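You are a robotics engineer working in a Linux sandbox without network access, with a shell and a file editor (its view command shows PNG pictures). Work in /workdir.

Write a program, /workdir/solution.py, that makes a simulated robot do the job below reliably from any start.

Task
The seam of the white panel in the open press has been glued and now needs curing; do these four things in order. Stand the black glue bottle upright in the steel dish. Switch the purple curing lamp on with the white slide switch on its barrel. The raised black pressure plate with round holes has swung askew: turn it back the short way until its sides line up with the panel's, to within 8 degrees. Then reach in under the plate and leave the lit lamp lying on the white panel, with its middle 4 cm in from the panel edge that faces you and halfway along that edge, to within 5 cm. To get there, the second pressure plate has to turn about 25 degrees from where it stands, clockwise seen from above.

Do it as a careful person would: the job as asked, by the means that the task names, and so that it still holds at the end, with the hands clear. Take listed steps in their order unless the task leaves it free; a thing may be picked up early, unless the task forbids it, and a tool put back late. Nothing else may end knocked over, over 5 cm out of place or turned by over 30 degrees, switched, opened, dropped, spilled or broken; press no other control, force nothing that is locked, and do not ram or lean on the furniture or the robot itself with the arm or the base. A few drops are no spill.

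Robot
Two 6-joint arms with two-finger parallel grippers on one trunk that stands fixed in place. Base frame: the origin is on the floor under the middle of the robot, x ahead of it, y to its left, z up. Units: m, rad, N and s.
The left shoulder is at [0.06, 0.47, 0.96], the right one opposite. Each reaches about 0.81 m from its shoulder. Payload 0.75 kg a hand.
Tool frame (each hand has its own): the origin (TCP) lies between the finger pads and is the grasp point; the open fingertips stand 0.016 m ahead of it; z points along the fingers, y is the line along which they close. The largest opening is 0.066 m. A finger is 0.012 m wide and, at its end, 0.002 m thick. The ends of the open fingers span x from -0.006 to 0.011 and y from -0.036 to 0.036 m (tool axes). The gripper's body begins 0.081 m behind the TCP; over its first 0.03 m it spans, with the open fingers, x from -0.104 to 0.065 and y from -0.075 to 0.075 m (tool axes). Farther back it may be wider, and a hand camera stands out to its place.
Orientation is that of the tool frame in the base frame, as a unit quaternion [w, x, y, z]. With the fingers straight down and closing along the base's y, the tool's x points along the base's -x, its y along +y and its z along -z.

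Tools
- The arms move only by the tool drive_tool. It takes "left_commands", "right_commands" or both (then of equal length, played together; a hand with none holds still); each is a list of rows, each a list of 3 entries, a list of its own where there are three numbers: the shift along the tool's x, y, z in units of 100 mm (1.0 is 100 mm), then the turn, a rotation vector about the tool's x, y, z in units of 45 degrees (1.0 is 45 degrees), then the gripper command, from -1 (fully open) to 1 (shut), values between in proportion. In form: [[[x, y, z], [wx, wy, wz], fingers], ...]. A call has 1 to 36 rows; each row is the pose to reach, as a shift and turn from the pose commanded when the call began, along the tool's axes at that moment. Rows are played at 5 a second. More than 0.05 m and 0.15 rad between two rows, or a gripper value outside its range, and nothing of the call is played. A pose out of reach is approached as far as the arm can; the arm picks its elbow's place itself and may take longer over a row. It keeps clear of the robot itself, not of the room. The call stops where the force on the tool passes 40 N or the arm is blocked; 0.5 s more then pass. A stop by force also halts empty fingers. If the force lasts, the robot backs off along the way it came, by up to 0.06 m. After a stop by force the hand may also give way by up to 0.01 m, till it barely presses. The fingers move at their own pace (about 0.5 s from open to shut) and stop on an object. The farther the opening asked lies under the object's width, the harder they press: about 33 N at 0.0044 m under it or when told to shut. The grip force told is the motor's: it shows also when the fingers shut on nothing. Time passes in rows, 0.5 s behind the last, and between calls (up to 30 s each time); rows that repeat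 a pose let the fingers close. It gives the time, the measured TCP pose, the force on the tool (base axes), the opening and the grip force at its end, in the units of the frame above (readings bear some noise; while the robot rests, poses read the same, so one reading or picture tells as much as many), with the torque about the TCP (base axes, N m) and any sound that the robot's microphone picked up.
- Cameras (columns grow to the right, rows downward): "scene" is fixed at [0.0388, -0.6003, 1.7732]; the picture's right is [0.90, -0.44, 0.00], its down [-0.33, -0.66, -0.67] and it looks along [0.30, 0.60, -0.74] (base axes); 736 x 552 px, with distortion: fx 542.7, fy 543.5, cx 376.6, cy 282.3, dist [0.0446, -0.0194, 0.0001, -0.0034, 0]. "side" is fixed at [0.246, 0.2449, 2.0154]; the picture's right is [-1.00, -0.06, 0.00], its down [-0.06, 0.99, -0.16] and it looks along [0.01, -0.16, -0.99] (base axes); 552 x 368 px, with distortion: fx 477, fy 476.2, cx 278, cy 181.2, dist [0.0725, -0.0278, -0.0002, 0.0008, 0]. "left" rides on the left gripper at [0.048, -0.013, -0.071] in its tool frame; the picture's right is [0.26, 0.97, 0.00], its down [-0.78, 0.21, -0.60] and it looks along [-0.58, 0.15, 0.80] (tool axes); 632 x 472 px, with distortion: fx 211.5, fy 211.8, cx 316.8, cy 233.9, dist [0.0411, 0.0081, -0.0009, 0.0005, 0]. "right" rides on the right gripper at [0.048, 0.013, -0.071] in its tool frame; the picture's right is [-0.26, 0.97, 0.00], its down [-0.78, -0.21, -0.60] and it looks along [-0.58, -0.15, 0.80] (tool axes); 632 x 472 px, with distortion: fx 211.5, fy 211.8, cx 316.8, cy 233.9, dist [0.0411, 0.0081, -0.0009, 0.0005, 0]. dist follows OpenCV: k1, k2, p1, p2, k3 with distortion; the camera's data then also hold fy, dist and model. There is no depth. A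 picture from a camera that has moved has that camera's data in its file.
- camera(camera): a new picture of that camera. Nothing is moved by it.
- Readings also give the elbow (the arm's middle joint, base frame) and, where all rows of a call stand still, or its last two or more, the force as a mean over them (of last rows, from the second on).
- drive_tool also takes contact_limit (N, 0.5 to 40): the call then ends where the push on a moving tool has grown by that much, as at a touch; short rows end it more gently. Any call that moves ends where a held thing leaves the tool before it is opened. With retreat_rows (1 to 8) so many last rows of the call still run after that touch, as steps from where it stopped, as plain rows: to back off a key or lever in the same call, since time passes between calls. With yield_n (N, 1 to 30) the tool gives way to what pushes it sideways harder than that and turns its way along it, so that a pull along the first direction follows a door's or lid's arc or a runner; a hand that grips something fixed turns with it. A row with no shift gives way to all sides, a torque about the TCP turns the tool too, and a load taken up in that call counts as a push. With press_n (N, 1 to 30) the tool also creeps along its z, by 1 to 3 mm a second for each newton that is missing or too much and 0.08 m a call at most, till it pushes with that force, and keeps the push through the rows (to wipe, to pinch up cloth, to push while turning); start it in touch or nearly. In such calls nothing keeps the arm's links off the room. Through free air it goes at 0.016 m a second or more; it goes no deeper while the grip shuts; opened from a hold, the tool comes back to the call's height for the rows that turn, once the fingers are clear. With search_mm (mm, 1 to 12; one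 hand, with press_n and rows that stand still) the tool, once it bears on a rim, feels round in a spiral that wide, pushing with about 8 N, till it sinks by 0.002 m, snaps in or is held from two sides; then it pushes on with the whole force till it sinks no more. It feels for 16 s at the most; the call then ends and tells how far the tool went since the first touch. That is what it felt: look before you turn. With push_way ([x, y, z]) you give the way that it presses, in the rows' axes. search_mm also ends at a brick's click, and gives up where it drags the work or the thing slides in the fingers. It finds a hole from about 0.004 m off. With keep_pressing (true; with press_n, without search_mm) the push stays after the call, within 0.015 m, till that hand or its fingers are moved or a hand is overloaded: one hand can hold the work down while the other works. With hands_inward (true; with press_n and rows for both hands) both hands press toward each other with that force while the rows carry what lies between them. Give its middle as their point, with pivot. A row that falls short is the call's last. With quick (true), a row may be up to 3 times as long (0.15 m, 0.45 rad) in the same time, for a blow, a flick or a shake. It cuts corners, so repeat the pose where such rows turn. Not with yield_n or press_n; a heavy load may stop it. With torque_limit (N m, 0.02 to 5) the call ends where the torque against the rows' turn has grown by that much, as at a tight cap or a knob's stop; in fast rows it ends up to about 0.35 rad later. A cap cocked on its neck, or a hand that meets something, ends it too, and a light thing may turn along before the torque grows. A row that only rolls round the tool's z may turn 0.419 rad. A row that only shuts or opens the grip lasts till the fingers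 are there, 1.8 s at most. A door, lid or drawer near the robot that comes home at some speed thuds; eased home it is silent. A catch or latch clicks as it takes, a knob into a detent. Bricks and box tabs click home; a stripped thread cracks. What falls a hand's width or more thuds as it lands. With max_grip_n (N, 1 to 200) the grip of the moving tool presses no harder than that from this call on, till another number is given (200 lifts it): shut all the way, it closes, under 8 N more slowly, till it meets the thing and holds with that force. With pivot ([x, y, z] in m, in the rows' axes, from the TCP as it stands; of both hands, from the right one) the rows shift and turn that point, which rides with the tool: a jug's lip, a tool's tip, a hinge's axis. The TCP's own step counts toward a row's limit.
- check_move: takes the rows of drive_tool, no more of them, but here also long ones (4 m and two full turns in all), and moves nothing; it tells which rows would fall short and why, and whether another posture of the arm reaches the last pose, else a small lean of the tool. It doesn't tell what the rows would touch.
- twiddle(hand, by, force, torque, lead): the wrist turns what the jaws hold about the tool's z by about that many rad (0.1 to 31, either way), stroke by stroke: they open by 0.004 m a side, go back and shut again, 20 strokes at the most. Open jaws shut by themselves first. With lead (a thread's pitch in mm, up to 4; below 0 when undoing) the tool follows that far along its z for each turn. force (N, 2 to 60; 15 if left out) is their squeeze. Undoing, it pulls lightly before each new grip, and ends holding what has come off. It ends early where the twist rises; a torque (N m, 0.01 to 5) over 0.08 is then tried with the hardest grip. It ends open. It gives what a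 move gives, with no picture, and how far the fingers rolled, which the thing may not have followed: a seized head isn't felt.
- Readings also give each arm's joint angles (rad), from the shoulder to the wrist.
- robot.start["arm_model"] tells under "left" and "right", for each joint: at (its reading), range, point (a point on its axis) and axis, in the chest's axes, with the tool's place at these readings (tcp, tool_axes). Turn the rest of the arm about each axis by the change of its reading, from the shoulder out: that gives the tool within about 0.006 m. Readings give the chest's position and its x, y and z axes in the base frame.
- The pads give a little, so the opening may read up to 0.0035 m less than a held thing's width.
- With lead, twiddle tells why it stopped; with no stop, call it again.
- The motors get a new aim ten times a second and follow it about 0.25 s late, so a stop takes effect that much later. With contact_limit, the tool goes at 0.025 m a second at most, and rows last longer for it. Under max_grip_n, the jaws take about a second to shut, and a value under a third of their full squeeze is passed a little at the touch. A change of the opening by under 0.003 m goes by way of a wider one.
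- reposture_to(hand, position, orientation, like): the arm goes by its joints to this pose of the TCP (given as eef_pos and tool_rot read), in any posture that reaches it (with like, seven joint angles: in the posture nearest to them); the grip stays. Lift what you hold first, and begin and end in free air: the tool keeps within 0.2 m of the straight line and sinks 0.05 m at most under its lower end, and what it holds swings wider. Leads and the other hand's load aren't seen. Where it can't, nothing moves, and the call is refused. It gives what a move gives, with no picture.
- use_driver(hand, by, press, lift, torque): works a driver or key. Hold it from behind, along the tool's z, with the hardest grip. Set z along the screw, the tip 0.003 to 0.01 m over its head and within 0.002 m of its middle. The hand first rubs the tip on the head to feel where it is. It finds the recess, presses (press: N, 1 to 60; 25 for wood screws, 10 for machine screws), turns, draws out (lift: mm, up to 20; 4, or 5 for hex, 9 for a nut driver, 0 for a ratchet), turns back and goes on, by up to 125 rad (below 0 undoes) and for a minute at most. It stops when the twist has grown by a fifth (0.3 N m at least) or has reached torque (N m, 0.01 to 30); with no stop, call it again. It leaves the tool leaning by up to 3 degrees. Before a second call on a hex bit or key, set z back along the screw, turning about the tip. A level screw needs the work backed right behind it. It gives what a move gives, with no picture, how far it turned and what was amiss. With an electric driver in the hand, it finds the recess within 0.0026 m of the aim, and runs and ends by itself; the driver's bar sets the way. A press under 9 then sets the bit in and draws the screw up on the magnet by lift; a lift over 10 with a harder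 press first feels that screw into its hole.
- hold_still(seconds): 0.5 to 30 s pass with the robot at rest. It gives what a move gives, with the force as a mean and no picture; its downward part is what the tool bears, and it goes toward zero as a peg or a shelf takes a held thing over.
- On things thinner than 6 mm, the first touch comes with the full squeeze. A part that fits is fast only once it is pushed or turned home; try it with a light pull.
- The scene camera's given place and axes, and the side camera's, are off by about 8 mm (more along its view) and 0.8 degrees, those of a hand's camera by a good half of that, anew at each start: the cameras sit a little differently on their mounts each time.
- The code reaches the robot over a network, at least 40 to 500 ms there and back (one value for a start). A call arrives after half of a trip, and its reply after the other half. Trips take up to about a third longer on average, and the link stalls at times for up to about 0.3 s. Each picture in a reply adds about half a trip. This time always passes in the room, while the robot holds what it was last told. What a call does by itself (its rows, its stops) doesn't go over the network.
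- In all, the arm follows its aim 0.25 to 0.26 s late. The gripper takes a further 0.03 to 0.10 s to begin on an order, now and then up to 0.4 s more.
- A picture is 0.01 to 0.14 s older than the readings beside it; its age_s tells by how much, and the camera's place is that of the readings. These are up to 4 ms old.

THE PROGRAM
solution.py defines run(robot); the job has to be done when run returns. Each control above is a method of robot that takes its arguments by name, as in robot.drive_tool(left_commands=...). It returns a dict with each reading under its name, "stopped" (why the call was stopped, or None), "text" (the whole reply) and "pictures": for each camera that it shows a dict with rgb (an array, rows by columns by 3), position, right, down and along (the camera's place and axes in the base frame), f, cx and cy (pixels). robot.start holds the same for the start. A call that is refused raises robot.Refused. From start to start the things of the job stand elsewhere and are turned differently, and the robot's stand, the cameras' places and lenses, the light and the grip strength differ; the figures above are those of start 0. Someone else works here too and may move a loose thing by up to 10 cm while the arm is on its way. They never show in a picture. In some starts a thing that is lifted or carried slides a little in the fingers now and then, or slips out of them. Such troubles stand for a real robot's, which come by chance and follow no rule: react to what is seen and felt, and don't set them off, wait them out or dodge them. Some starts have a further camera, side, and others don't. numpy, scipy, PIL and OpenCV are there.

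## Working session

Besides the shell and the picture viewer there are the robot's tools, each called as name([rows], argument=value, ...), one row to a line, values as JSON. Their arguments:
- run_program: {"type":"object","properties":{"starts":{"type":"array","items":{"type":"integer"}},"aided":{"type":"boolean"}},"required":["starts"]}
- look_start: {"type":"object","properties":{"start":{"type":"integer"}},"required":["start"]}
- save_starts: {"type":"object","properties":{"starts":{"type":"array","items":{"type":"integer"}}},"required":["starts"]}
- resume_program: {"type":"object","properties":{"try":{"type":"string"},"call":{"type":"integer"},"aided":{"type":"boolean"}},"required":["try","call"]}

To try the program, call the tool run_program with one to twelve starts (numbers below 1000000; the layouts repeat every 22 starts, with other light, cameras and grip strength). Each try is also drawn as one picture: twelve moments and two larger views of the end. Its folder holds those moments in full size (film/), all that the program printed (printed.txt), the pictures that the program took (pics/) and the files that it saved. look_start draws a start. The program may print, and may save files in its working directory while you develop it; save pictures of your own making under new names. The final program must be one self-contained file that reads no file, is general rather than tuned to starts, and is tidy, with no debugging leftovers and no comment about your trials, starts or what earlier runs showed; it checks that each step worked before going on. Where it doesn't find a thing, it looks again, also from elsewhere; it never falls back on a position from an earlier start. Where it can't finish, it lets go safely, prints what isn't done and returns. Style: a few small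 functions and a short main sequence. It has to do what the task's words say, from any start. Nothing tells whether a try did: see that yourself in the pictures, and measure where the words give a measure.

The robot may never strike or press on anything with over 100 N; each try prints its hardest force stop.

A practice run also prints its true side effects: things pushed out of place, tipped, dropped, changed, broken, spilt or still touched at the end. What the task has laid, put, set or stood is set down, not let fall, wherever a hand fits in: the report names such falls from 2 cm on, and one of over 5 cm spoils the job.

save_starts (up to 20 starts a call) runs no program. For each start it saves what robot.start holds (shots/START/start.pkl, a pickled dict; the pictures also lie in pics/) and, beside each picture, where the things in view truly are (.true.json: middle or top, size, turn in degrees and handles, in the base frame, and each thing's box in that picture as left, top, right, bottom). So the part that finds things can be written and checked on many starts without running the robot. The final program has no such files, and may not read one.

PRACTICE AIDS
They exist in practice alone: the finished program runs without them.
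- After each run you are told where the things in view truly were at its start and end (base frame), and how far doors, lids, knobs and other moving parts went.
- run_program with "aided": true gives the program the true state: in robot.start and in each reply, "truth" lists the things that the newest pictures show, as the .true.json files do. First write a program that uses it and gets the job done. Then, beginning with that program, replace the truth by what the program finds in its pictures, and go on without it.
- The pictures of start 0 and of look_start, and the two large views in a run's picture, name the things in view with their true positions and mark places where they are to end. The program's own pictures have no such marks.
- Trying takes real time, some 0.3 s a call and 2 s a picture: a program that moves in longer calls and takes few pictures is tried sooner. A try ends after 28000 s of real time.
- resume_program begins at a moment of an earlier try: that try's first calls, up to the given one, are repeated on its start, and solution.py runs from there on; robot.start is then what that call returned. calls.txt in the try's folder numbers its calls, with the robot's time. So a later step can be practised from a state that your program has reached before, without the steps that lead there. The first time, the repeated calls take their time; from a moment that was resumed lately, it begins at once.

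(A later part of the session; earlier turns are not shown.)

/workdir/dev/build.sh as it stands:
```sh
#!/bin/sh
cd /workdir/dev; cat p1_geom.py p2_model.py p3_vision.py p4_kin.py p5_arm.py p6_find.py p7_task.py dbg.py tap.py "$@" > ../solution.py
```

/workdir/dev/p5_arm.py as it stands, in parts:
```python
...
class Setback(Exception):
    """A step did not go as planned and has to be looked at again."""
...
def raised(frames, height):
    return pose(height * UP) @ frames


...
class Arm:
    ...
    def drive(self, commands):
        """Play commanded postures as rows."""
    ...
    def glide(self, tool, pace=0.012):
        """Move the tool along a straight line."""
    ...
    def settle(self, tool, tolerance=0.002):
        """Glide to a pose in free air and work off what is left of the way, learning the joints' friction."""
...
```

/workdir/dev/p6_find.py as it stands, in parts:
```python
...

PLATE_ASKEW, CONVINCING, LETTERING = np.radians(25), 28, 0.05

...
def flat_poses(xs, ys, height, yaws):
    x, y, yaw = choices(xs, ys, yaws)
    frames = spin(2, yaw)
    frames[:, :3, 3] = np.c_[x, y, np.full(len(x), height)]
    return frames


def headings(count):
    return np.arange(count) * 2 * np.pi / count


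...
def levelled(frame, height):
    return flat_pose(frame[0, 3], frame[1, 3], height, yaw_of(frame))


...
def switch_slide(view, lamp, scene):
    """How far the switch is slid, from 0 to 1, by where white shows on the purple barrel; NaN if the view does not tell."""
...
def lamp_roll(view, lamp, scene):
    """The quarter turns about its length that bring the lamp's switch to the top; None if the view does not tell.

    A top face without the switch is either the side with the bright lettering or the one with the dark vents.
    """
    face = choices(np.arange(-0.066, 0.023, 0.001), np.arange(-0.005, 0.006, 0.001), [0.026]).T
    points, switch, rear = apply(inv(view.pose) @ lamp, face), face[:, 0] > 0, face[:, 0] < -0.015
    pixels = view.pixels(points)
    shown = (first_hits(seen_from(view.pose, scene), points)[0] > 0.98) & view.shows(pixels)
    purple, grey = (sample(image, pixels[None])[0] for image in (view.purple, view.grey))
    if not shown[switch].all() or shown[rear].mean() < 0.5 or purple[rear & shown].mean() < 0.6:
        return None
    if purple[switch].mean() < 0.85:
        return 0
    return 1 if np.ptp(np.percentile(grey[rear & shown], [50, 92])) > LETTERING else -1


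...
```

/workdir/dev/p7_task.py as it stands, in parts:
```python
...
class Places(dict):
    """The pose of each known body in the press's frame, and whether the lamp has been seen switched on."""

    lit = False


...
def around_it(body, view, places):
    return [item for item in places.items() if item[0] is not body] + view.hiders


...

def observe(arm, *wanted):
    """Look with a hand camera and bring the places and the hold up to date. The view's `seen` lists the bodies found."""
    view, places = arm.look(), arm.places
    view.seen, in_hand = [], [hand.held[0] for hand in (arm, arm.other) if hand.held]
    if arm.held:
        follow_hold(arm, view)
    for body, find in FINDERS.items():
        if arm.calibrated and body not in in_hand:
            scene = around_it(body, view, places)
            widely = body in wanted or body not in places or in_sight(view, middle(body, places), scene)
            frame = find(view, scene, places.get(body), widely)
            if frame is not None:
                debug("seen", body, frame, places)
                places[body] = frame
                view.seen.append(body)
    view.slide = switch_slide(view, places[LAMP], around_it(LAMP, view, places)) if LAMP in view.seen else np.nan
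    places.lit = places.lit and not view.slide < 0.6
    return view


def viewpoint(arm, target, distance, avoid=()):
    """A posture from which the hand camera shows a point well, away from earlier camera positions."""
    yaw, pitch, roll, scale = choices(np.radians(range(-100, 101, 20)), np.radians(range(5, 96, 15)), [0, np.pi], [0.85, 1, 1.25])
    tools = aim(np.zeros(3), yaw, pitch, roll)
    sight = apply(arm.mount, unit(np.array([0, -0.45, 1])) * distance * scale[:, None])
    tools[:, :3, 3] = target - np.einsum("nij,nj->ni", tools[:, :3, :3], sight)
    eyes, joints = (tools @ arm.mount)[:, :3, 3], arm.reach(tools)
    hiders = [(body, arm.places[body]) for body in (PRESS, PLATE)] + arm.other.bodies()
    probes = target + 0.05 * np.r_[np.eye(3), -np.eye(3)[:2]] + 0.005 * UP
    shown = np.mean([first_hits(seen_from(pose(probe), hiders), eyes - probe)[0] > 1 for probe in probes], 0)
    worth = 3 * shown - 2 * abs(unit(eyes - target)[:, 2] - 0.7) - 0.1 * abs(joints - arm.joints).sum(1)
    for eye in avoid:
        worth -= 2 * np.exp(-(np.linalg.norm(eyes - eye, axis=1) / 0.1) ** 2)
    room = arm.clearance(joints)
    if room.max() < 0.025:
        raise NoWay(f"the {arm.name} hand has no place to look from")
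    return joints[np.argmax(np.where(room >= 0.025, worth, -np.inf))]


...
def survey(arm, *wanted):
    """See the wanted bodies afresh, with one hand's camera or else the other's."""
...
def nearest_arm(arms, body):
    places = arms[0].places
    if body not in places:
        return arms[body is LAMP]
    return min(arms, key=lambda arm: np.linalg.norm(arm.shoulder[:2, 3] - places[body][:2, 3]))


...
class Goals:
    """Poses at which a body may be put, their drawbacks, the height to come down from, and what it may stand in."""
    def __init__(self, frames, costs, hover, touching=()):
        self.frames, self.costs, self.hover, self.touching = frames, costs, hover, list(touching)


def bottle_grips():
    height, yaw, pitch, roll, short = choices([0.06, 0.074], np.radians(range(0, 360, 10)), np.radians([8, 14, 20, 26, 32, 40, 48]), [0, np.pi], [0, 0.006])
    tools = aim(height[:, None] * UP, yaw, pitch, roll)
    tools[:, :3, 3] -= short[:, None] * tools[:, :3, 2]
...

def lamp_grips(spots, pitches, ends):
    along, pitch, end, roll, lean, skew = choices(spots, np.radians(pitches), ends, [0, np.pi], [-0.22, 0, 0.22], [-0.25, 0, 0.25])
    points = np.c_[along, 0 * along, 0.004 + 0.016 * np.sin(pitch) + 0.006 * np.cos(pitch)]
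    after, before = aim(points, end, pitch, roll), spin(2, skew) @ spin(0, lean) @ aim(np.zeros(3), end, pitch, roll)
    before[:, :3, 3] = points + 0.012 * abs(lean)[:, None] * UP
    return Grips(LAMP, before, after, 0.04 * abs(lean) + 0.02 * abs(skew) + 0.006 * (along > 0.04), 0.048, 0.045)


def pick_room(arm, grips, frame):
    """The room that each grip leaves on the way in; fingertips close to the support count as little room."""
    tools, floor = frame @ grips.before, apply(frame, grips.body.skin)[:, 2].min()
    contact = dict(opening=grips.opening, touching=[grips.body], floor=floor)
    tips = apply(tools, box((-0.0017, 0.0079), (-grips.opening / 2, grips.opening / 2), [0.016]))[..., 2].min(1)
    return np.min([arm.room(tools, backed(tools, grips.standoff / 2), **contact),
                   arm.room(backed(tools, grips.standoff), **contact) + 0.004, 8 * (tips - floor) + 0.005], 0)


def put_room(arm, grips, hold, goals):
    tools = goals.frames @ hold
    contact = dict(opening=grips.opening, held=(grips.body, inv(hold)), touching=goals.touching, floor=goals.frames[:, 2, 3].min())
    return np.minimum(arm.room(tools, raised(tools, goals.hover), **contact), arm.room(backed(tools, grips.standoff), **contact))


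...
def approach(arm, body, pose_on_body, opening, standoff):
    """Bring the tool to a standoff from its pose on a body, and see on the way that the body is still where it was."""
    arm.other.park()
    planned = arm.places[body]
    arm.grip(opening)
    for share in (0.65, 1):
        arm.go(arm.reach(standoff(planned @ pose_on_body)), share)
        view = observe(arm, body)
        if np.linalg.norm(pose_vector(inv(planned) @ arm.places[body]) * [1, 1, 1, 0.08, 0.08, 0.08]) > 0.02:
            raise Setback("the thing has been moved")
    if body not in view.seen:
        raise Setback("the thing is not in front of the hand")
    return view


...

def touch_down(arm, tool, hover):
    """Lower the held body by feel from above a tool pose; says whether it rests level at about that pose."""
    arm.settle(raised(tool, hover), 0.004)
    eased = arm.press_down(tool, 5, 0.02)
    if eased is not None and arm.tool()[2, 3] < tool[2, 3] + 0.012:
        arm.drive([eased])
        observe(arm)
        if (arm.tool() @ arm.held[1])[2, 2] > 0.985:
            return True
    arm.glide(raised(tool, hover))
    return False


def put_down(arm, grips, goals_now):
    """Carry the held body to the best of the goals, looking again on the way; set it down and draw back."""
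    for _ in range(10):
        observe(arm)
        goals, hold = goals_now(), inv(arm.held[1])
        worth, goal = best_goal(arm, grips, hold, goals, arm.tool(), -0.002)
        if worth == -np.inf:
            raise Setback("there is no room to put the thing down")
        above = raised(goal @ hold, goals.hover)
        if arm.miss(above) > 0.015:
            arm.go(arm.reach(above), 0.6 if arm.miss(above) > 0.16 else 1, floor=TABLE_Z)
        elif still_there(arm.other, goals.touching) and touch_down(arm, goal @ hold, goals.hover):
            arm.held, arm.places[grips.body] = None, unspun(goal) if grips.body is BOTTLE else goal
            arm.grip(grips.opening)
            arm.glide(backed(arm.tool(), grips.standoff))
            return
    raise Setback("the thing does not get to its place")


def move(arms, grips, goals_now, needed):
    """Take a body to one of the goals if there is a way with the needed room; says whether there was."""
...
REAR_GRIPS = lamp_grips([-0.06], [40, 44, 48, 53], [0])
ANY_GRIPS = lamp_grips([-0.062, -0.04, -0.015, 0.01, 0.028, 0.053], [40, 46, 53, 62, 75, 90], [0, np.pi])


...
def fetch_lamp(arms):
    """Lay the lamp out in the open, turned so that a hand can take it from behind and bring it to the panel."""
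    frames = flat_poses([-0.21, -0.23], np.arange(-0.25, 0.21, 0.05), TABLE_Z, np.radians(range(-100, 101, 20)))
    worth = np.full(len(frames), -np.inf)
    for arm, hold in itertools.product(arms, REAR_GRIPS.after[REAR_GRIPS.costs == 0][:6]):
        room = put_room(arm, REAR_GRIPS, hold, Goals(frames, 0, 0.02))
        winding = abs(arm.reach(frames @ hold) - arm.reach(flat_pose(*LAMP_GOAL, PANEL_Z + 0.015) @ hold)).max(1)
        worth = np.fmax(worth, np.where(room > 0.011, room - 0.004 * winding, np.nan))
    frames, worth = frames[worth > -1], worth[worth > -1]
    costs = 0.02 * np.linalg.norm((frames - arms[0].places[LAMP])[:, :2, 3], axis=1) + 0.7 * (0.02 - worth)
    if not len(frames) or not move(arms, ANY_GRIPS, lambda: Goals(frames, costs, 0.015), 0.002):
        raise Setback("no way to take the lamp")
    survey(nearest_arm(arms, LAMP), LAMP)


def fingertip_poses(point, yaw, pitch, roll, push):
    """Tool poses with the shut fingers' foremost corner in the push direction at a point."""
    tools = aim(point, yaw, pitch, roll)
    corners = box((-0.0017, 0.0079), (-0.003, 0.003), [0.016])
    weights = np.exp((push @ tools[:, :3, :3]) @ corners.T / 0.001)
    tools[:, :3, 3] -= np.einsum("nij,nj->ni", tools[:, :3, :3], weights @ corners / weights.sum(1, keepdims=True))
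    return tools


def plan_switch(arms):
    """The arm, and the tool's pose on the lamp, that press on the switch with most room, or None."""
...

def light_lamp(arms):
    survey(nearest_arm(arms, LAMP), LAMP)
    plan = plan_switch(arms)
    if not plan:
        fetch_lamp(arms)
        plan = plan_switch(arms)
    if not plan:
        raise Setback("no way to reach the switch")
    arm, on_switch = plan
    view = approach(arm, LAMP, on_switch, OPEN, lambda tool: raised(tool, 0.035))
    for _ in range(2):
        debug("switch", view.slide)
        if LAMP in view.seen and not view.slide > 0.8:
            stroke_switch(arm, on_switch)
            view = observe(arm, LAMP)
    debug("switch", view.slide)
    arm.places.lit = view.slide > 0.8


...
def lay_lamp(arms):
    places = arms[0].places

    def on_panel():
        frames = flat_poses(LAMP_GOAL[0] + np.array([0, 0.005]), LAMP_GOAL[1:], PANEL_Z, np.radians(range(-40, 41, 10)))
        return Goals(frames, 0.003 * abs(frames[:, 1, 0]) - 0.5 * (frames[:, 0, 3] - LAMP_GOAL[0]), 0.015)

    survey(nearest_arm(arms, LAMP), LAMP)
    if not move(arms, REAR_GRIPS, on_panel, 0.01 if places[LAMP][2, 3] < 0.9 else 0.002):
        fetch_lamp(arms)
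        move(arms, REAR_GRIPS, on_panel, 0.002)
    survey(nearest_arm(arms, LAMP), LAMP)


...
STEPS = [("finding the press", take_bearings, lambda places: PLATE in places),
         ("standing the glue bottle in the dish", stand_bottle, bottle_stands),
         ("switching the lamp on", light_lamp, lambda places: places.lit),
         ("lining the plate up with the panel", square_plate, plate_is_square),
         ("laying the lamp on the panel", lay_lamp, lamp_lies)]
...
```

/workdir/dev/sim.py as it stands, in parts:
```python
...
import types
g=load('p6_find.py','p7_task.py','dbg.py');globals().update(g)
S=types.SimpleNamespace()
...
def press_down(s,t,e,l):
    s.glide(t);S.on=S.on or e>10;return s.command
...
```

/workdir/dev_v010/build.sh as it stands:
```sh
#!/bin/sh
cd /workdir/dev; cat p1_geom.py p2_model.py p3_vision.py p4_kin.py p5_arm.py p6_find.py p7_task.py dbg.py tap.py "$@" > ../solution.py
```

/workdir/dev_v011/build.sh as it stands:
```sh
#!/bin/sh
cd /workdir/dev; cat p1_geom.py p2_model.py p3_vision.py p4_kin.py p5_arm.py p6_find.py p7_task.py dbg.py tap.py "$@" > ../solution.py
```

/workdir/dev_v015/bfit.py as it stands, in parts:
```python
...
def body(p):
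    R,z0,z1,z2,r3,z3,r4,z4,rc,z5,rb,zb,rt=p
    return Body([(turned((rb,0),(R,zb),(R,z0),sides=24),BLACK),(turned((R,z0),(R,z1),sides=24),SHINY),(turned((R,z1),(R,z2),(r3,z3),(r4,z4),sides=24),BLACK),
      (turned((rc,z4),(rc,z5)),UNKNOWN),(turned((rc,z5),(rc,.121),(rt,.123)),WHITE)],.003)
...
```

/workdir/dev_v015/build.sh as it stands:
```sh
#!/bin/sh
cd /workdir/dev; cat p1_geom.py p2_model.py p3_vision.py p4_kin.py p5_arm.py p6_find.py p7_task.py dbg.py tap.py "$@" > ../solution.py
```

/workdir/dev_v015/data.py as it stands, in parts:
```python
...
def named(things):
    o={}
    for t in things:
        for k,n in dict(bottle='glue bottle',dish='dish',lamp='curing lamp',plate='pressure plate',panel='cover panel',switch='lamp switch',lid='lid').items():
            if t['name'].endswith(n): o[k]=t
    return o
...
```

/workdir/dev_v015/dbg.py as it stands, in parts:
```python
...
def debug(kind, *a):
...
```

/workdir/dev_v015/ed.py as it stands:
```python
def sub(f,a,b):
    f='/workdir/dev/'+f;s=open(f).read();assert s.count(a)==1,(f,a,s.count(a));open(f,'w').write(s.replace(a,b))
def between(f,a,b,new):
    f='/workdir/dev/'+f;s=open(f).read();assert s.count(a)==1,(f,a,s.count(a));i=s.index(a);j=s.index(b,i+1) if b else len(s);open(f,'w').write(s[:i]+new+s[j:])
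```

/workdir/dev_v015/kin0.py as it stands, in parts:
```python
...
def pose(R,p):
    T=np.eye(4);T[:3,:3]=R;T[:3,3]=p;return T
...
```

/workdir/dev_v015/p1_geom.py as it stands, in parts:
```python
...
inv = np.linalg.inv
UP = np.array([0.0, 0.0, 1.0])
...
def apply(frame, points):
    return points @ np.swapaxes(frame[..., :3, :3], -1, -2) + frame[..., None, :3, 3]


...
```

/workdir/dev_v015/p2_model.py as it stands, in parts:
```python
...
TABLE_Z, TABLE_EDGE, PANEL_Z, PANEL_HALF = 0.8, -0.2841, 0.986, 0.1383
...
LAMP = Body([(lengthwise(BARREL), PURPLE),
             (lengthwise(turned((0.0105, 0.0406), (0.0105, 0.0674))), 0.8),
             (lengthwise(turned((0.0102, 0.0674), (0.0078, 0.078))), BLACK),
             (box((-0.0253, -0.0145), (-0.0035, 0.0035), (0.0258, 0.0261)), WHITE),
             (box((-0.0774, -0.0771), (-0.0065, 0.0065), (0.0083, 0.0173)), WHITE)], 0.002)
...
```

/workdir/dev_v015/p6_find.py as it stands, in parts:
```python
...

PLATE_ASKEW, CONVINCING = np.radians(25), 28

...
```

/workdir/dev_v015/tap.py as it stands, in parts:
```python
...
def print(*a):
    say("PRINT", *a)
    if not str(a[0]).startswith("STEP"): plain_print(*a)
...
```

```bash
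cd /workdir/dev; export OMP_NUM_THREADS=1 OPENBLAS_NUM_THREADS=1; cat > e1.py <<'E'
from ed import *
sub('p6_find.py','PLATE_ASKEW, CONVINCING, LETTERING = np.radians(25), 28, 0.05','PLATE_ASKEW, CONVINCING = np.radians(25), 28')
sub('p6_find.py','[50, 92])) > LETTERING','[50, 93])) > 0.11')
sub('p7_task.py','''    """The pose of each known body in the press's frame, and whether the lamp has been seen switched on."""

    lit = False
''','''    """The pose of each known body in the press's frame; whether the lamp is known to be on, and if it has rolled onto a side."""

    lit, roll = False, 0
''')
between('p7_task.py','    view.slide = switch_slide(','def viewpoint','''    view.slide = inspect_lamp(view, places) if LAMP in view.seen else np.nan
    return view


''')
sub('p7_task.py','def observe(arm','''def inspect_lamp(view, places):
    """Note which way up the lamp lies and whether it can still count as lit; gives the switch's slide."""
    scene = around_it(LAMP, view, places)
    roll = lamp_roll(view, places[LAMP], scene)
    places.roll = places.roll if roll is None else roll
    slide = np.nan if places.roll else switch_slide(view, places[LAMP], scene)
    places.lit = places.lit and not places.roll and not slide < 0.6
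    debug("roll", places.roll, -9 if roll is None else roll, slide)
    return slide


def observe(arm''')
sub('p7_task.py','''        self.frames, self.costs, self.hover, self.touching = frames, costs, hover, list(touching)
''','''        self.frames, self.costs, self.hover, self.touching = frames, costs, hover, list(touching)


def lowest(body, frame):
    return apply(frame, body.skin)[:, 2].min()
''')
sub('p7_task.py','frame @ grips.before, apply(frame, grips.body.skin)[:, 2].min()','frame @ grips.before, lowest(grips.body, frame)')
sub('p7_task.py','floor=goals.frames[:, 2, 3].min())','floor=lowest(grips.body, goals.frames[0]))')
sub('p7_task.py','def lamp_grips(spots, pitches, ends):','def lamp_grips(spots, pitches, ends, opening=0.048):')
sub('p7_task.py','0.006 * (along > 0.04), 0.048, 0.045)','0.006 * (along > 0.04), opening, 0.045)')
sub('p7_task.py','''    planned = arm.places[body]
''','''    planned, roll = arm.places[body], arm.places.roll
''')
sub('p7_task.py','''            raise Setback("the thing has been moved")
''','''            raise Setback("the thing has been moved")
        if arm.places.roll != roll:
            raise Setback("the lamp lies another way up than it seemed")
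''')
between('p7_task.py','def touch_down(','def put_down','''def touch_down(arm, goal, hover):
    """Lower the held body by feel from above a pose; says whether it rests at about that pose."""
    tool = goal @ inv(arm.held[1])
    arm.settle(raised(tool, hover), 0.004)
    eased = arm.press_down(tool, 5, 0.02)
    if eased is not None and arm.tool()[2, 3] < tool[2, 3] + 0.012:
        arm.drive([eased])
        observe(arm)
        if (arm.tool() @ arm.held[1])[:3, 2] @ goal[:3, 2] > 0.985:
            return True
    arm.glide(raised(tool, hover))
    return False


''')
sub('p7_task.py','touch_down(arm, goal @ hold, goals.hover)','touch_down(arm, goal, goals.hover)')
sub('p7_task.py','''ANY_GRIPS = lamp_grips([-0.062, -0.04, -0.015, 0.01, 0.028, 0.053], [40, 46, 53, 62, 75, 90], [0, np.pi])
''','''ANY_GRIPS = lamp_grips([-0.062, -0.04, -0.015, 0.053], [40, 46, 53, 62, 75, 90], [0, np.pi])
TOP_GRIPS = lamp_grips([-0.045, -0.025], [80, 90], [0, np.pi], 0.038)
OPEN_TABLE = flat_poses([-0.21, -0.23], np.arange(-0.25, 0.21, 0.05), TABLE_Z, headings(18))
''')
sub('p7_task.py','''    frames = flat_poses([-0.21, -0.23], np.arange(-0.25, 0.21, 0.05), TABLE_Z, np.radians(range(-100, 101, 20)))
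''','''    frames = OPEN_TABLE[OPEN_TABLE[:, 0, 0] > -0.2]
''')
sub('p7_task.py','def fingertip_poses(','''def right_lamp(arms):
    """Take the lamp that lies on its side, and set it down on an edge, rolled so far back that it settles upright."""
    places = arms[0].places
    frames = OPEN_TABLE @ pose(0.019 * UP, (0.93 * places.roll, 0, 0)) @ pose(-0.013 * UP)
    costs = 0.02 * np.linalg.norm((frames - places[LAMP])[:, :2, 3], axis=1)
    if move(arms, TOP_GRIPS, lambda: Goals(frames, costs, 0.015), 0.004):
        places.roll = 0
        survey(nearest_arm(arms, LAMP), LAMP)
    else:
        fetch_lamp(arms)


def fingertip_poses(''')
sub('p7_task.py','''    survey(nearest_arm(arms, LAMP), LAMP)
    plan = plan_switch(arms)
''','''    survey(nearest_arm(arms, LAMP), LAMP)
    if arms[0].places.roll:
        right_lamp(arms)
        return
    plan = plan_switch(arms)
''')
sub('p7_task.py','''    if not move(arms, REAR_GRIPS, on_panel, 0.01 if places[LAMP][2, 3] < 0.9 else 0.002):
''','''    if not places.lit:
        light_lamp(arms)
    elif not move(arms, REAR_GRIPS, on_panel, 0.01 if places[LAMP][2, 3] < 0.9 else 0.002):
''')
E
python3 e1.py; cat sim.py mock.py
```

```text
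# offline planning test with perfect perception
from mock import *
import types
g=load('p6_find.py','p7_task.py','dbg.py');globals().update(g)
S=types.SimpleNamespace()
def observe(arm,*w):
    arm.calibrated=True
    for b,f in S.true.items():
        if b not in arm.places and b not in S.taken: arm.places[b]=f
    return types.SimpleNamespace(seen=list(FINDERS),pose=arm.tool()@arm.mount,slide=float(S.on))
def grip(s,o):
    if o==s.fingers: return
    s.fingers=o;s.drive([s.command]*4)
    if o==0:
        for b,w in((BOTTLE,.045),(LAMP,.024)):
            if b in s.places and b.distance(apply(inv(s.places[b]),s.tool()[:3,3]),.03)[0]<.002: s.opening=s.fingers=w;S.taken.add(b)
def press_down(s,t,e,l):
    s.glide(t);S.on=S.on or e>10;return s.command
def cm(s,v): return inv(s.tool())@s.places[STAND]@v.pose
g.update(observe=observe,fit_press=lambda *a:(100,inv(S.true[STAND]),np.radians(25)),FRICTION=np.full(6,1e-5))
Arm.grip=grip;Arm.press_down=press_down;Arm.calibrated_mount=cm
def one(n,jitter=None,verbose=False):
    rb=Mock(g,n%22);S.true=true_places(rb.start['truth']);S.taken=set();S.on=False;del LOG[:]
    if jitter: jitter(S.true)
    g['print']=lambda *a:say('PRINT',*a);t=time.time()
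    try: g['run'](rb)
    except Exception as e: say('PRINT crash',repr(e))
    L=[e[1] for e in LOG if e[0]=='say']
    if verbose: print('\n'.join(l for l in L if not l.startswith(('settle','push'))))
    print(n,f'{time.time()-t:.0f}s rows {rb.rows}',' '.join({'plan':lambda w:w[1][0]+w[2],'route':lambda w:'' if w[1]=='0.022' else '('+w[1][3:]+')','PRINT':lambda w:'|' if w[1]=='STEP' else ' '.join(w[1:])}[l.split()[0]](l.split()) for l in L if l.startswith(('plan','PRINT','route'))).replace('  ',' '),flush=True)
if __name__=='__main__':
    for n in map(int,sys.argv[1:]): one(n,verbose=len(sys.argv)==2)
import sys,copy,json,time
import numpy as np
from data import start
def load(*files):
    g={}
    exec(compile(''.join(open('/workdir/dev/'+f).read() for f in ('p1_geom.py','p2_model.py','p3_vision.py','p4_kin.py','p5_arm.py')+files),'/workdir/solution.py','exec'),g);return g
class Mock:
    class Refused(Exception): pass
    def __init__(s,g,n):
        s.g=g;s.start=start(n);s.start['truth']=json.load(open(f'/workdir/shots/{n}/pics/000_scene.true.json'))['things']
        s.r={k:v for k,v in s.start.items() if k not in('pictures','truth')};s.r['stopped']=None;s.rows=0;s.calls=0
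    def drive_tool(s,**k):
        g=s.g;s.calls+=1
        for h,m in(('left',-1),('right',1)):
            if h+'_commands' in k:
                sg=np.array([m,1,1,m,1,m]);T=g['links'](np.delete(s.r[h+'_joint angles'],2)*sg)[2];p=np.eye(4)
                assert len(k[h+'_commands'])<=36
                for a,b,c in k[h+'_commands']:
                    D=g['pose'](np.array(a)/10,np.array(b)*np.pi/4);d=g['pose_vector'](np.linalg.inv(p)@D);p=D;s.rows+=1
                    assert np.linalg.norm(d[:3])<.05 and np.linalg.norm(d[3:])<.15,d
                s.r[h+'_joint angles']=list(np.insert(g['solve'](T@D)*sg,2,0));s.r[h+'_opening']=(1-c)*.033
        return dict(s.r)
    def camera(s,camera): return dict(pictures=s.start['pictures'])
```

```bash
cd /workdir/dev; export OMP_NUM_THREADS=1 OPENBLAS_NUM_THREADS=1; cat > e1.py <<'E'
from ed import *
sub('p7_task.py','''def light_lamp(arms):
    survey(nearest_arm(arms, LAMP), LAMP)
    if arms[0].places.roll:
''','''def light_lamp(arms):
    places = arms[0].places
    survey(nearest_arm(arms, LAMP), LAMP)
    if places.roll:
''')
sub('p7_task.py','if LAMP in view.seen and not view.slide > 0.8:','if LAMP in view.seen and not places.roll and not view.slide > 0.8:')
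sub('p7_task.py','    arm.places.lit = view.slide > 0.8','    places.lit = view.slide > 0.8')
sub('sim.py','''arm.places[b]=f
''','''arm.places[b]=f;arm.places.roll=int(os.environ.get('ROLL',0))
    if LAMP in arm.places: arm.places[LAMP]=levelled(arm.places[LAMP],.8 if arm.places[LAMP][2,3]<.9 else PANEL_Z)
''')
sub('sim.py','import types','import types,os')
E
python3 e1.py; (timeout 570 python3 sim.py 0 1 2 3 4 5 6 7 8 9 10 > s1.txt 2>&1 &  timeout 570 python3 sim.py 11 12 13 14 15 16 17 18 19 20 21 > s2.txt 2>&1; wait); cat s1.txt s2.txt
```

```text
0 9s rows 651 | | l37   | r20  | l30  | r19  r18   | | | | |
1 10s rows 698 | | l16  | l-17 (14) r13   r27 | l30  | r11  | | | | |
2 16s rows 603 | | (14) l19  | r16 | r30 | (14) r14 (08)  (14) r13   | | | | | 
3 11s rows 654 | | (14) l23  (14)  | l22 | l30  |  l2  r14  | | | | |
4 12s rows 727 | | (08) l33  (08)  | l-31 r5  r30 | l30  | r18  | | | | |
5 7s rows 591 | | l37  | l-9 r9  r30 | l30 | r18   | | | | |
6 11s rows 701 | | (14) l17   | l-1000 (14) r17  r27  | r30 | r11  | | | | | 
7 9s rows 609 | | l17    | r30 | r30 | r27  r18   | | | | | 
8 8s rows 558 | | l37   | r15 | l30  | r21  r14  | | | | |
9 9s rows 661 | | l37   | l-1000 r20   r28  | r30 | r11  | | | | |
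10 14s rows 608 | | (08) l32  (08)  | r30 | l30  | r21  r14  | | | | | 
11 8s rows 675 | | l21   | l-1000 r15 r27  | r30 | r11   | | | | | 
12 10s rows 655 | | l37   | r13 | l30  | r19   r18   | | | | |
13 11s rows 570 | | (14) l20 (14)  | r21  | r30 | r23  r19   | | | | |
14 10s rows 608 | | l37   | r30 | l30  | r22  r19   | | | | |
15 10s rows 655 | | l37   | r21 | l30  | r20   r18  | | | | | 
16 8s rows 693 | | l17   | l-1000 r0  r30 | l30  | r11   | | | | |
17 17s rows 639 | | l37   | l11  | l30  | (03) r7 (08)  r18  | | | | |
18 7s rows 558 | | l6    | r20  | l30  | r14  | | | | |
19 9s rows 485 | | l32   | r30 | r30 | (08) r19 (08) | | | | |
20 12s rows 580 | | (03) l13  (08)  | r30 | r30 | r19  r18  | | | | | 
21 8s rows 598 | | l37   | r25 | l30  | r28   r18   | | | | |
```

```bash
cd /workdir/dev; export OMP_NUM_THREADS=1 OPENBLAS_NUM_THREADS=1; (ROLL=1 timeout 570 python3 sim.py 0 2 4 6 8 10 12 14 > s1.txt 2>&1 & ROLL=-1 timeout 570 python3 sim.py 1 3 5 7 9 11 13 15 > s2.txt 2>&1; wait); cat s1.txt s2.txt
```

```text
0 17s rows 910 | | l37   | r19  l9  r30 | l30  | r31  r18   | | | | |
/workdir/solution.py:1148: UserWarning: Gimbal lock detected. Setting third angle to zero since it is not possible to uniquely determine all angles.
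  raise Setback("the fingers missed")
2 31s rows 662 | | (14) l19   | (14) l0  r30 | r30 | r23  r18   | | | | | 
4 20s rows 933 | | (14) l33  (08)  | r5   l9  r30 | l30  | r31  r18  | | | | |
6 15s rows 889 | | (14) l17   | r17  r9 r24  | r30 | r23 r13  | | | | | 
8 21s rows 810 | | l37   | (08) r5 (14) r23  | l30  | r24   r18  | | | | |
10 23s rows 807 | | l32  (03)  | r15  l30  | l30  | r27  r18  | | | | |
12 17s rows 897 | | l37   | r19   l9   r30 | l30  | r31  r18  | | | | |
14 16s rows 826 | | l37   | r22  r18   r30 | l30  | r32 r19   | | | | |
1 22s rows 1001 | | l16 (14) | (14) r13   (14) r6  r30 | l30  | r20  r18   | | | | |
/workdir/solution.py:1148: UserWarning: Gimbal lock detected. Setting third angle to zero since it is not possible to uniquely determine all angles.
  raise Setback("the fingers missed")
3 17s rows 847 | | l23   | r17   r18  r30 | l30  | r38  l20  | | | | |
5 15s rows 795 | | l37  | r9  r14  r30 | l30 | r30 r18   | | | | |
7 16s rows 682 | | l17    |  r15 r30 | r30 | r29  r18   | | | | | 
9 9s rows 622 | | l37   | r13 r20 | r30 | r23  r18   | | | | |
11 18s rows 937 | | l21   | r15  r6  r30 | r30 | (14) r20 (14)  r18   | | | | | 
13 18s rows 752 | | l20   | r23  r19  r30 | r30 | r38  r19  | | | | |
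15 19s rows 897 | | l37   | r20   l9  r29 | l30  | r30  r18   | | | | | 
```

```bash
cd /workdir/dev; cat > x4.py <<'E'

# fault injection: the lamp is rolled onto a side before it is lit, and again before it is laid
plain_roll, TODO = lamp_roll, [1, -1]
def tip_over(arms):
    global lamp_roll
    places = arms[0].places
    survey(nearest_arm(arms, LAMP), LAMP)
    lamp_roll = lambda *a: TODO[-1]
    try:
        places.roll = TODO[-1]
        right_lamp(arms)
        lamp_roll = plain_roll
        survey(nearest_arm(arms, LAMP), LAMP)
        t = named(arms[0].robot.truth)
        print("TIPPED", TODO[-1], "seen as", places.roll, [np.round(t[k]["centre"], 3).tolist() for k in ("lamp", "switch") if k in t])
        if places.roll:
            TODO.pop()
    finally:
        lamp_roll = plain_roll
STEPS[:] = [STEPS[0], ("tip", tip_over, lambda p: len(TODO) < 2), STEPS[2], STEPS[3], ("tip", tip_over, lambda p: not TODO), STEPS[4]]
E
./build.sh x4.py; cp -r /workdir/dev /workdir/dev_v017pre
```

```text
(no output)
```

run_program(starts=[0,7,10], aided=true)

```text
start 0: the program ran to its end; ended at 666 s after 321 calls; force stops 1, the hardest at 48 N; side effects: uv lamp on the floor; uv lamp was dropped, not set down; picture: runs/017_start0/film.png
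truly, at the start (base frame, m): glue bottle middle [0.302, 0.158, 0.861], turned -55.0 degrees; kitting dish middle [0.42, 0.308, 0.821], turned 135.0 degrees; curing lamp switch middle [0.314, -0.14, 0.83], slid to 0.0 (shut 0.0, open 0.008); second pressure plate middle [0.504, -0.007, 1.109], turned to 25.0 degrees (shut 0.0, open 360.0); curing lamp middle [0.322, -0.14, 0.813], turned 178.0 degrees; finished cover panel middle [0.504, -0.007, 0.981], turned 0.0 degrees; second full-turn button middle [0.532, 0.469, 1.223], slid to -0.0 (shut 0.0, open 0.004); second speed switch middle [0.54, 0.554, 1.227], turned to 90.0 degrees (shut 0.0, open 90.0); lid middle [0.302, 0.158, 0.918], turned -55.0 degrees; second front lifting shoe middle [0.504, -0.147, 0.968], slid to -0.0 (shut 0.0, open 0.022); second back lifting shoe middle [0.504, 0.133, 0.968], slid to -0.0 (shut 0.0, open 0.022)
truly, at the end (base frame, m): glue bottle middle [0.302, 0.158, 0.861], turned -55.0 degrees; kitting dish middle [0.42, 0.308, 0.821], turned 135.0 degrees; curing lamp switch middle [0.324, -0.624, 0.013], slid to 0.008 (shut 0.0, open 0.008); second pressure plate middle [0.504, -0.007, 1.109], turned to 25.0 degrees (shut 0.0, open 360.0); curing lamp middle [0.302, -0.633, 0.013], turned 68.0 degrees; finished cover panel middle [0.504, -0.007, 0.981], turned 0.0 degrees; second full-turn button middle [0.532, 0.469, 1.223], slid to -0.0 (shut 0.0, open 0.004); lid middle [0.302, 0.158, 0.918], turned -55.0 degrees; second speed switch middle [0.54, 0.554, 1.227], turned to 90.0 degrees (shut 0.0, open 90.0); second back lifting shoe middle [0.504, 0.133, 0.968], slid to -0.0 (shut 0.0, open 0.022); second front lifting shoe middle [0.504, -0.147, 0.968], slid to -0.0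 (shut 0.0, open 0.022); second left lifting shoe middle [0.364, -0.007, 0.968], slid to -0.0 (shut 0.0, open 0.022); second press ram middle [0.502, -0.007, 1.217], slid to 0.11 (shut -0.008, open 0.11)
truly, parts that move: curing lamp switch slides from 0 (shut) to 8 (open) mm: 0 at the start, 0 to 8 on the way, 8 at the end; second pressure plate turns from 0 (shut) to 360 (open) degrees: 25 at the start, 25 to 25 on the way, 25 at the end; second full-turn button slides from 0 (shut) to 4 (open) mm: -0 at the start, -0 to -0 on the way, -0 at the end; second speed switch turns from 0 (shut) to 90 (open) degrees: 90 at the start, 90 to 90 on the way, 90 at the end; second front lifting shoe slides from 0 (shut) to 22 (open) mm: -0 at the start, -0 to -0 on the way, -0 at the end; second back lifting shoe slides from 0 (shut) to 22 (open) mm: -0 at the start, -0 to -0 on the way, -0 at the end; second left lifting shoe slides from 0 (shut) to 22 (open) mm: -0 at the start, -0 to -0 on the way, -0 at the end; second press ram slides from -8 (shut) to 110 (open) mm: 110 at the start, 110 to 110 on the way, 110 at the end
Setback: there is no room to put the thing down.
Setback: the right arm was stopped: stopped in row 14 (right hand): the force on the tool passed its limit at 48 N (the readings are from after the stop); the commanded pose is now the measured one.
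Setback: a thing is nowhere to be seen.
Setback: a thing is nowhere to be seen.
Setback: a thing is nowhere to be seen.
Setback: a thing is nowhere to be seen.
Setback: a thing is nowhere to be seen.
Setback: a thing is nowhere to be seen.
Setback: a thing is nowhere to be seen.
Setback: a thing is nowhere to be seen.
Not done: tip; switching the lamp on; lining the plate up with the panel; tip; laying the lamp on the panel

start 7: the program ran to its end; ended at 649 s after 317 calls; force stops 0; side effects: none; picture: runs/017_start7/film.png
truly, at the start (base frame, m): glue bottle middle [0.436, 0.089, 0.861], turned 43.0 degrees; kitting dish middle [0.39, 0.264, 0.821], turned 115.0 degrees; curing lamp switch middle [0.247, -0.154, 0.83], slid to 0.0 (shut 0.0, open 0.008); second pressure plate middle [0.504, -0.057, 1.109], turned to 25.0 degrees (shut 0.0, open 360.0); curing lamp middle [0.249, -0.146, 0.813], turned -103.0 degrees; finished cover panel middle [0.504, -0.057, 0.981], turned 0.0 degrees; second full-turn button middle [0.532, 0.419, 1.223], slid to -0.0 (shut 0.0, open 0.004); second front lifting shoe middle [0.504, -0.197, 0.968], slid to -0.0 (shut 0.0, open 0.022); lid middle [0.436, 0.089, 0.918], turned 43.0 degrees; second back lifting shoe middle [0.504, 0.083, 0.968], slid to -0.0 (shut 0.0, open 0.022)
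truly, at the end (base frame, m): glue bottle middle [0.436, 0.089, 0.861], turned 43.0 degrees; kitting dish middle [0.39, 0.264, 0.821], turned 115.0 degrees; curing lamp switch middle [0.421, -0.058, 1.016], slid to 0.008 (shut 0.0, open 0.008); second pressure plate middle [0.504, -0.057, 1.109], turned to 2.3 degrees (shut 0.0, open 360.0); curing lamp middle [0.405, -0.058, 0.999], turned 0.0 degrees; finished cover panel middle [0.504, -0.057, 0.981], turned 0.0 degrees; second full-turn button middle [0.532, 0.419, 1.223], slid to -0.0 (shut 0.0, open 0.004); second front lifting shoe middle [0.504, -0.197, 0.968], slid to -0.0 (shut 0.0, open 0.022); second left lifting shoe middle [0.364, -0.057, 0.968], slid to -0.0 (shut 0.0, open 0.022); second press ram middle [0.502, -0.057, 1.217], slid to 0.11 (shut -0.008, open 0.11); lid middle [0.436, 0.089, 0.918], turned 43.0 degrees; second back lifting shoe middle [0.504, 0.083, 0.968], slid to -0.0 (shut 0.0, open 0.022); second turntable middle [0.504, -0.057, 0.944], turned to -0.0 degrees (shut 0.0, open 360.0)
truly, parts that move: curing lamp switch slides from 0 (shut) to 8 (open) mm: 0 at the start, 0 to 8 on the way, 8 at the end; second pressure plate turns from 0 (shut) to 360 (open) degrees: 25 at the start, 2.2 to 25 on the way, 2.3 at the end; second full-turn button slides from 0 (shut) to 4 (open) mm: -0 at the start, -0 to -0 on the way, -0 at the end; second front lifting shoe slides from 0 (shut) to 22 (open) mm: -0 at the start, -0 to -0 on the way, -0 at the end; second back lifting shoe slides from 0 (shut) to 22 (open) mm: -0 at the start, -0 to -0 on the way, -0 at the end; second left lifting shoe slides from 0 (shut) to 22 (open) mm: -0 at the start, -0 to -0 on the way, -0 at the end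; second press ram slides from -8 (shut) to 110 (open) mm: 110 at the start, 110 to 110 on the way, 110 at the end; second turntable turns from 0 (shut) to 360 (open) degrees: 0 at the start, 0 to 0 on the way, -0 at the end
solution.py:1148: UserWarning: Gimbal lock detected. Setting third angle to zero since it is not possible to uniquely determine all angles.
  debug("plan", arm, worth, frame @ grips.before[index], goal)
TIPPED -1 seen as -1 [[0.276, -0.142, 0.813], [0.284, -0.126, 0.813]]
Setback: the lamp lies another way up than it seemed.
Setback: the lamp lies another way up than it seemed.
Setback: the lamp lies another way up than it seemed.
TIPPED 1 seen as -1 [[0.279, -0.096, 0.813], [0.256, -0.093, 0.813]]

start 10: the program ran to its end; ended at 552 s after 301 calls; force stops 0; side effects: none; picture: runs/017_start10/film.png
truly, at the start (base frame, m): glue bottle middle [0.316, 0.072, 0.861], turned -59.0 degrees; kitting dish middle [0.428, 0.228, 0.821], turned 101.0 degrees; curing lamp switch middle [0.242, -0.024, 0.83], slid to 0.0 (shut 0.0, open 0.008); second pressure plate middle [0.504, -0.007, 1.109], turned to 25.0 degrees (shut 0.0, open 360.0); curing lamp middle [0.241, -0.032, 0.813], turned 82.0 degrees; finished cover panel middle [0.504, -0.007, 0.981], turned 0.0 degrees; second front lifting shoe middle [0.504, -0.147, 0.968], slid to -0.0 (shut 0.0, open 0.022); second back lifting shoe middle [0.504, 0.133, 0.968], slid to -0.0 (shut 0.0, open 0.022)
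truly, at the end (base frame, m): glue bottle middle [0.316, 0.072, 0.861], turned -59.0 degrees; kitting dish middle [0.428, 0.228, 0.821], turned 101.0 degrees; curing lamp switch middle [0.424, -0.003, 1.016], slid to 0.008 (shut 0.0, open 0.008); second pressure plate middle [0.504, -0.007, 1.109], turned to -0.9 degrees (shut 0.0, open 360.0); curing lamp middle [0.408, -0.004, 0.999], turned 1.0 degrees; finished cover panel middle [0.504, -0.007, 0.981], turned 0.0 degrees; second front lifting shoe middle [0.504, -0.147, 0.968], slid to -0.0 (shut 0.0, open 0.022); lid middle [0.316, 0.072, 0.918], turned -59.0 degrees; second back lifting shoe middle [0.504, 0.133, 0.968], slid to -0.0 (shut 0.0, open 0.022); second left lifting shoe middle [0.364, -0.007, 0.968], slid to -0.0 (shut 0.0, open 0.022); second press ram middle [0.502, -0.007, 1.217], slid to 0.11 (shut -0.008, open 0.11)
truly, parts that move: curing lamp switch slides from 0 (shut) to 8 (open) mm: 0 at the start, 0 to 8 on the way, 8 at the end; second pressure plate turns from 0 (shut) to 360 (open) degrees: 25 at the start, -0.9 to 25 on the way, -0.9 at the end; second front lifting shoe slides from 0 (shut) to 22 (open) mm: -0 at the start, -0 to -0 on the way, -0 at the end; second back lifting shoe slides from 0 (shut) to 22 (open) mm: -0 at the start, -0 to -0 on the way, -0 at the end; second left lifting shoe slides from 0 (shut) to 22 (open) mm: -0 at the start, -0 to -0 on the way, -0 at the end; second press ram slides from -8 (shut) to 110 (open) mm: 110 at the start, 110 to 110 on the way, 110 at the end; second turntable turns from 0 (shut) to 360 (open) degrees: 0 at the start, 0 to 0 on the way, 0 at the end
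solution.py:1148: UserWarning: Gimbal lock detected. Setting third angle to zero since it is not possible to uniquely determine all angles.
  debug("plan", arm, worth, frame @ grips.before[index], goal)
TIPPED -1 seen as 1 [[0.275, -0.069, 0.813], [0.266, -0.085, 0.813]]
TIPPED 1 seen as -1 [[0.282, -0.149, 0.813], [0.26, -0.157, 0.813]]
Setback: the thing is not in front of the hand.
```

```bash
cd /workdir; grep -v "^    \|^settle\|seen \(plate\|dish\|bottle\)" runs/017_start0/say.txt | head -70 | cut -c1-200
```

```text
PRINT STEP finding the press
press 223.57 [0.5, -0.01] 24.86
look 0 l [-0.239  0.362  1.149] [-36.  85.  -6.] d 4.1 2.7 242 0.66
look 1 r [-0.226 -0.357  1.153] [-12.  79. -41.] d 13.3 7.0 176 0.8
  seen lamp [-0.181 -0.131  0.8  ] 178.6 1.0
roll 0 0 0.2
PRINT STEP tip
look 2 r [-0.242 -0.223  1.011] [60. 66. -0.] d 6.7 1.1 199 0.87
  seen lamp [-0.182 -0.131  0.8  ] 178.2 1.0
roll 0 0 0.06
route 0.022 6
plan right 19 [-0.235 -0.13   0.821] [ -2.  75. 180.] to [-0.23 -0.15  0.8 ] -80
look 3 r [-0.23  -0.167  0.923] [  27.   77. -106.] d 1.2 0.5 139 0.88
  seen lamp [-0.182 -0.131  0.8  ] 178.0 1.0
roll -1 -1 nan
look 4 r [-0.248 -0.13   0.863] [ -3.  75. 179.] d 0.0 0.0 21 0.72
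  seen lamp [-0.184 -0.131  0.798] 178.3 1.0
roll -1 -1 nan
grip 0.0252
look 5 r [-0.236 -0.129  0.821] [ -4.  75. 178.] d 0.0 0.0 8 0.57
hand [100.7, 95.7] [0.3, -0.0, -1.4, 0.3, -1.7, -0.3]
route 0.022 5
look 6 r [-0.172 -0.216  0.934] [26. 68. -5.] d 4.1 0.8 44 0.62
hand [6.2, 121.1] [8.5, -0.1, -0.4, -0.0, -28.5, 0.3]
route 0.022 3
look 7 r [-0.2   -0.271  0.91 ] [104.  64. 141.] d 0.7 0.4 70 0.92
hand [-7.7, 69.3] [14.2, 0.6, -3.7, -0.4, -28.2, -0.1]
PRINT Setback: there is no room to put the thing down.
look 8 r [-0.199 -0.271  0.911] [103.  64. 140.] d 1.4 0.4 80 0.98
hand [83.3, 82.3] [0.2, 0.2, -0.3, -0.1, -0.1, -0.4]
route 0.022 3
look 9 r [-0.18  -0.37   0.867] [103.  39. 169.] d 1.7 0.4 48 0.71
hand [89.4, 87.5] [0.1, 0.1, -0.1, 0.1, -0.2, -0.4]
look 10 r [-0.188 -0.459  0.813] [  89.   16. -180.] d 0.0 0.0 54 0.4
hand [72.4, 75.3] [0.1, 0.3, -0.3, -0.6, -0.2, -0.6]
look 11 r [-0.195 -0.456  0.808] [  91.   16. -178.] d 0.0 0.0 53 0.42
down [  -0.4   -0.2 -155.7] -2
route 0.022 4
look 12 r [-0.167 -0.506  0.897] [ 102.   35. -178.] d 1.5 0.3 79 0.69
look 13 r [-0.319 -0.508  0.988] [ 36.  34. 175.] d 1.6 1.0 188 0.79
route 0.022 3
STOPPED t: 130.4
left_eef_pos: [0.2648, 0.3554, 1.1535]
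left_tool_rot: [0.072, 0.245, 0.967, -0.015]
left_contact_force: [0.1, -1.2, 0.6]
left_moment: [0.03, 0.0, 0.02]
left_opening: 0.0659
left_grip_force: 0.1
left_joint angles: [0.52, -0.457, 0.0, 1.703, -0.01, 1.749, 0.019]
left_elbow: [-0.0081, 0.509, 1.2561]
right_eef_pos: [0.323, -0.1504, 0.9184]
right_tool_rot: [0.148, -0.357, 0.922, 0.019]
right_c
PRINT Setback: the right arm was stopped: stopped in row 14 (right hand): the force on the tool passed its limit at 48 N (the readings are from after the stop); the commanded pose is now the measured 
route 0.022 3
look 14 r [-0.204 -0.289  0.893] [ -77.   35. -176.] d 1.2 0.3 88 0.99
look 15 r [-0.351 -0.347  0.96 ] [ -21.   34. -180.] d 1.1 0.4 99 0.83
look 16 r [-0.344  0.04   0.956] [ 21.  36. 179.] d 5.7 0.6 160 0.92
look 17 r [-0.299  0.139  0.968] [ 40.  35. 180.] d 0.5 0.1 168 0.87
look 18 r [-0.325 -0.118  0.969] [ 20.  35. 179.] d 0.5 0.2 167 0.93
look 19 r [-0.166 -0.365  0.995] [101.  48.  -1.] d 1.9 0.4 149 0.78
route 0.022 4
look 20 l [-0.269 -0.226  0.919] [-57.  37.   2.] d 13.8 0.8 84 0.98
look 21 l [-0.297 -0.23   0.917] [-60.  36.   1.] d 0.1 0.2 82 0.95
route 0.003 4
look 22 l [-0.08   0.271  0.974] [-2. 63. -3.] d 5.6 0.3 59 0.8
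route 0.022 4
look 23 l [-0.3    0.05   0.986] [-39.  51.   1.] d 4.1 0.4 231 0.83
look 24 l [-0.258  0.307  0.957] [-20.  49.  -1.] d 0.7 0.1 114 0.7
route 0.022 3
```

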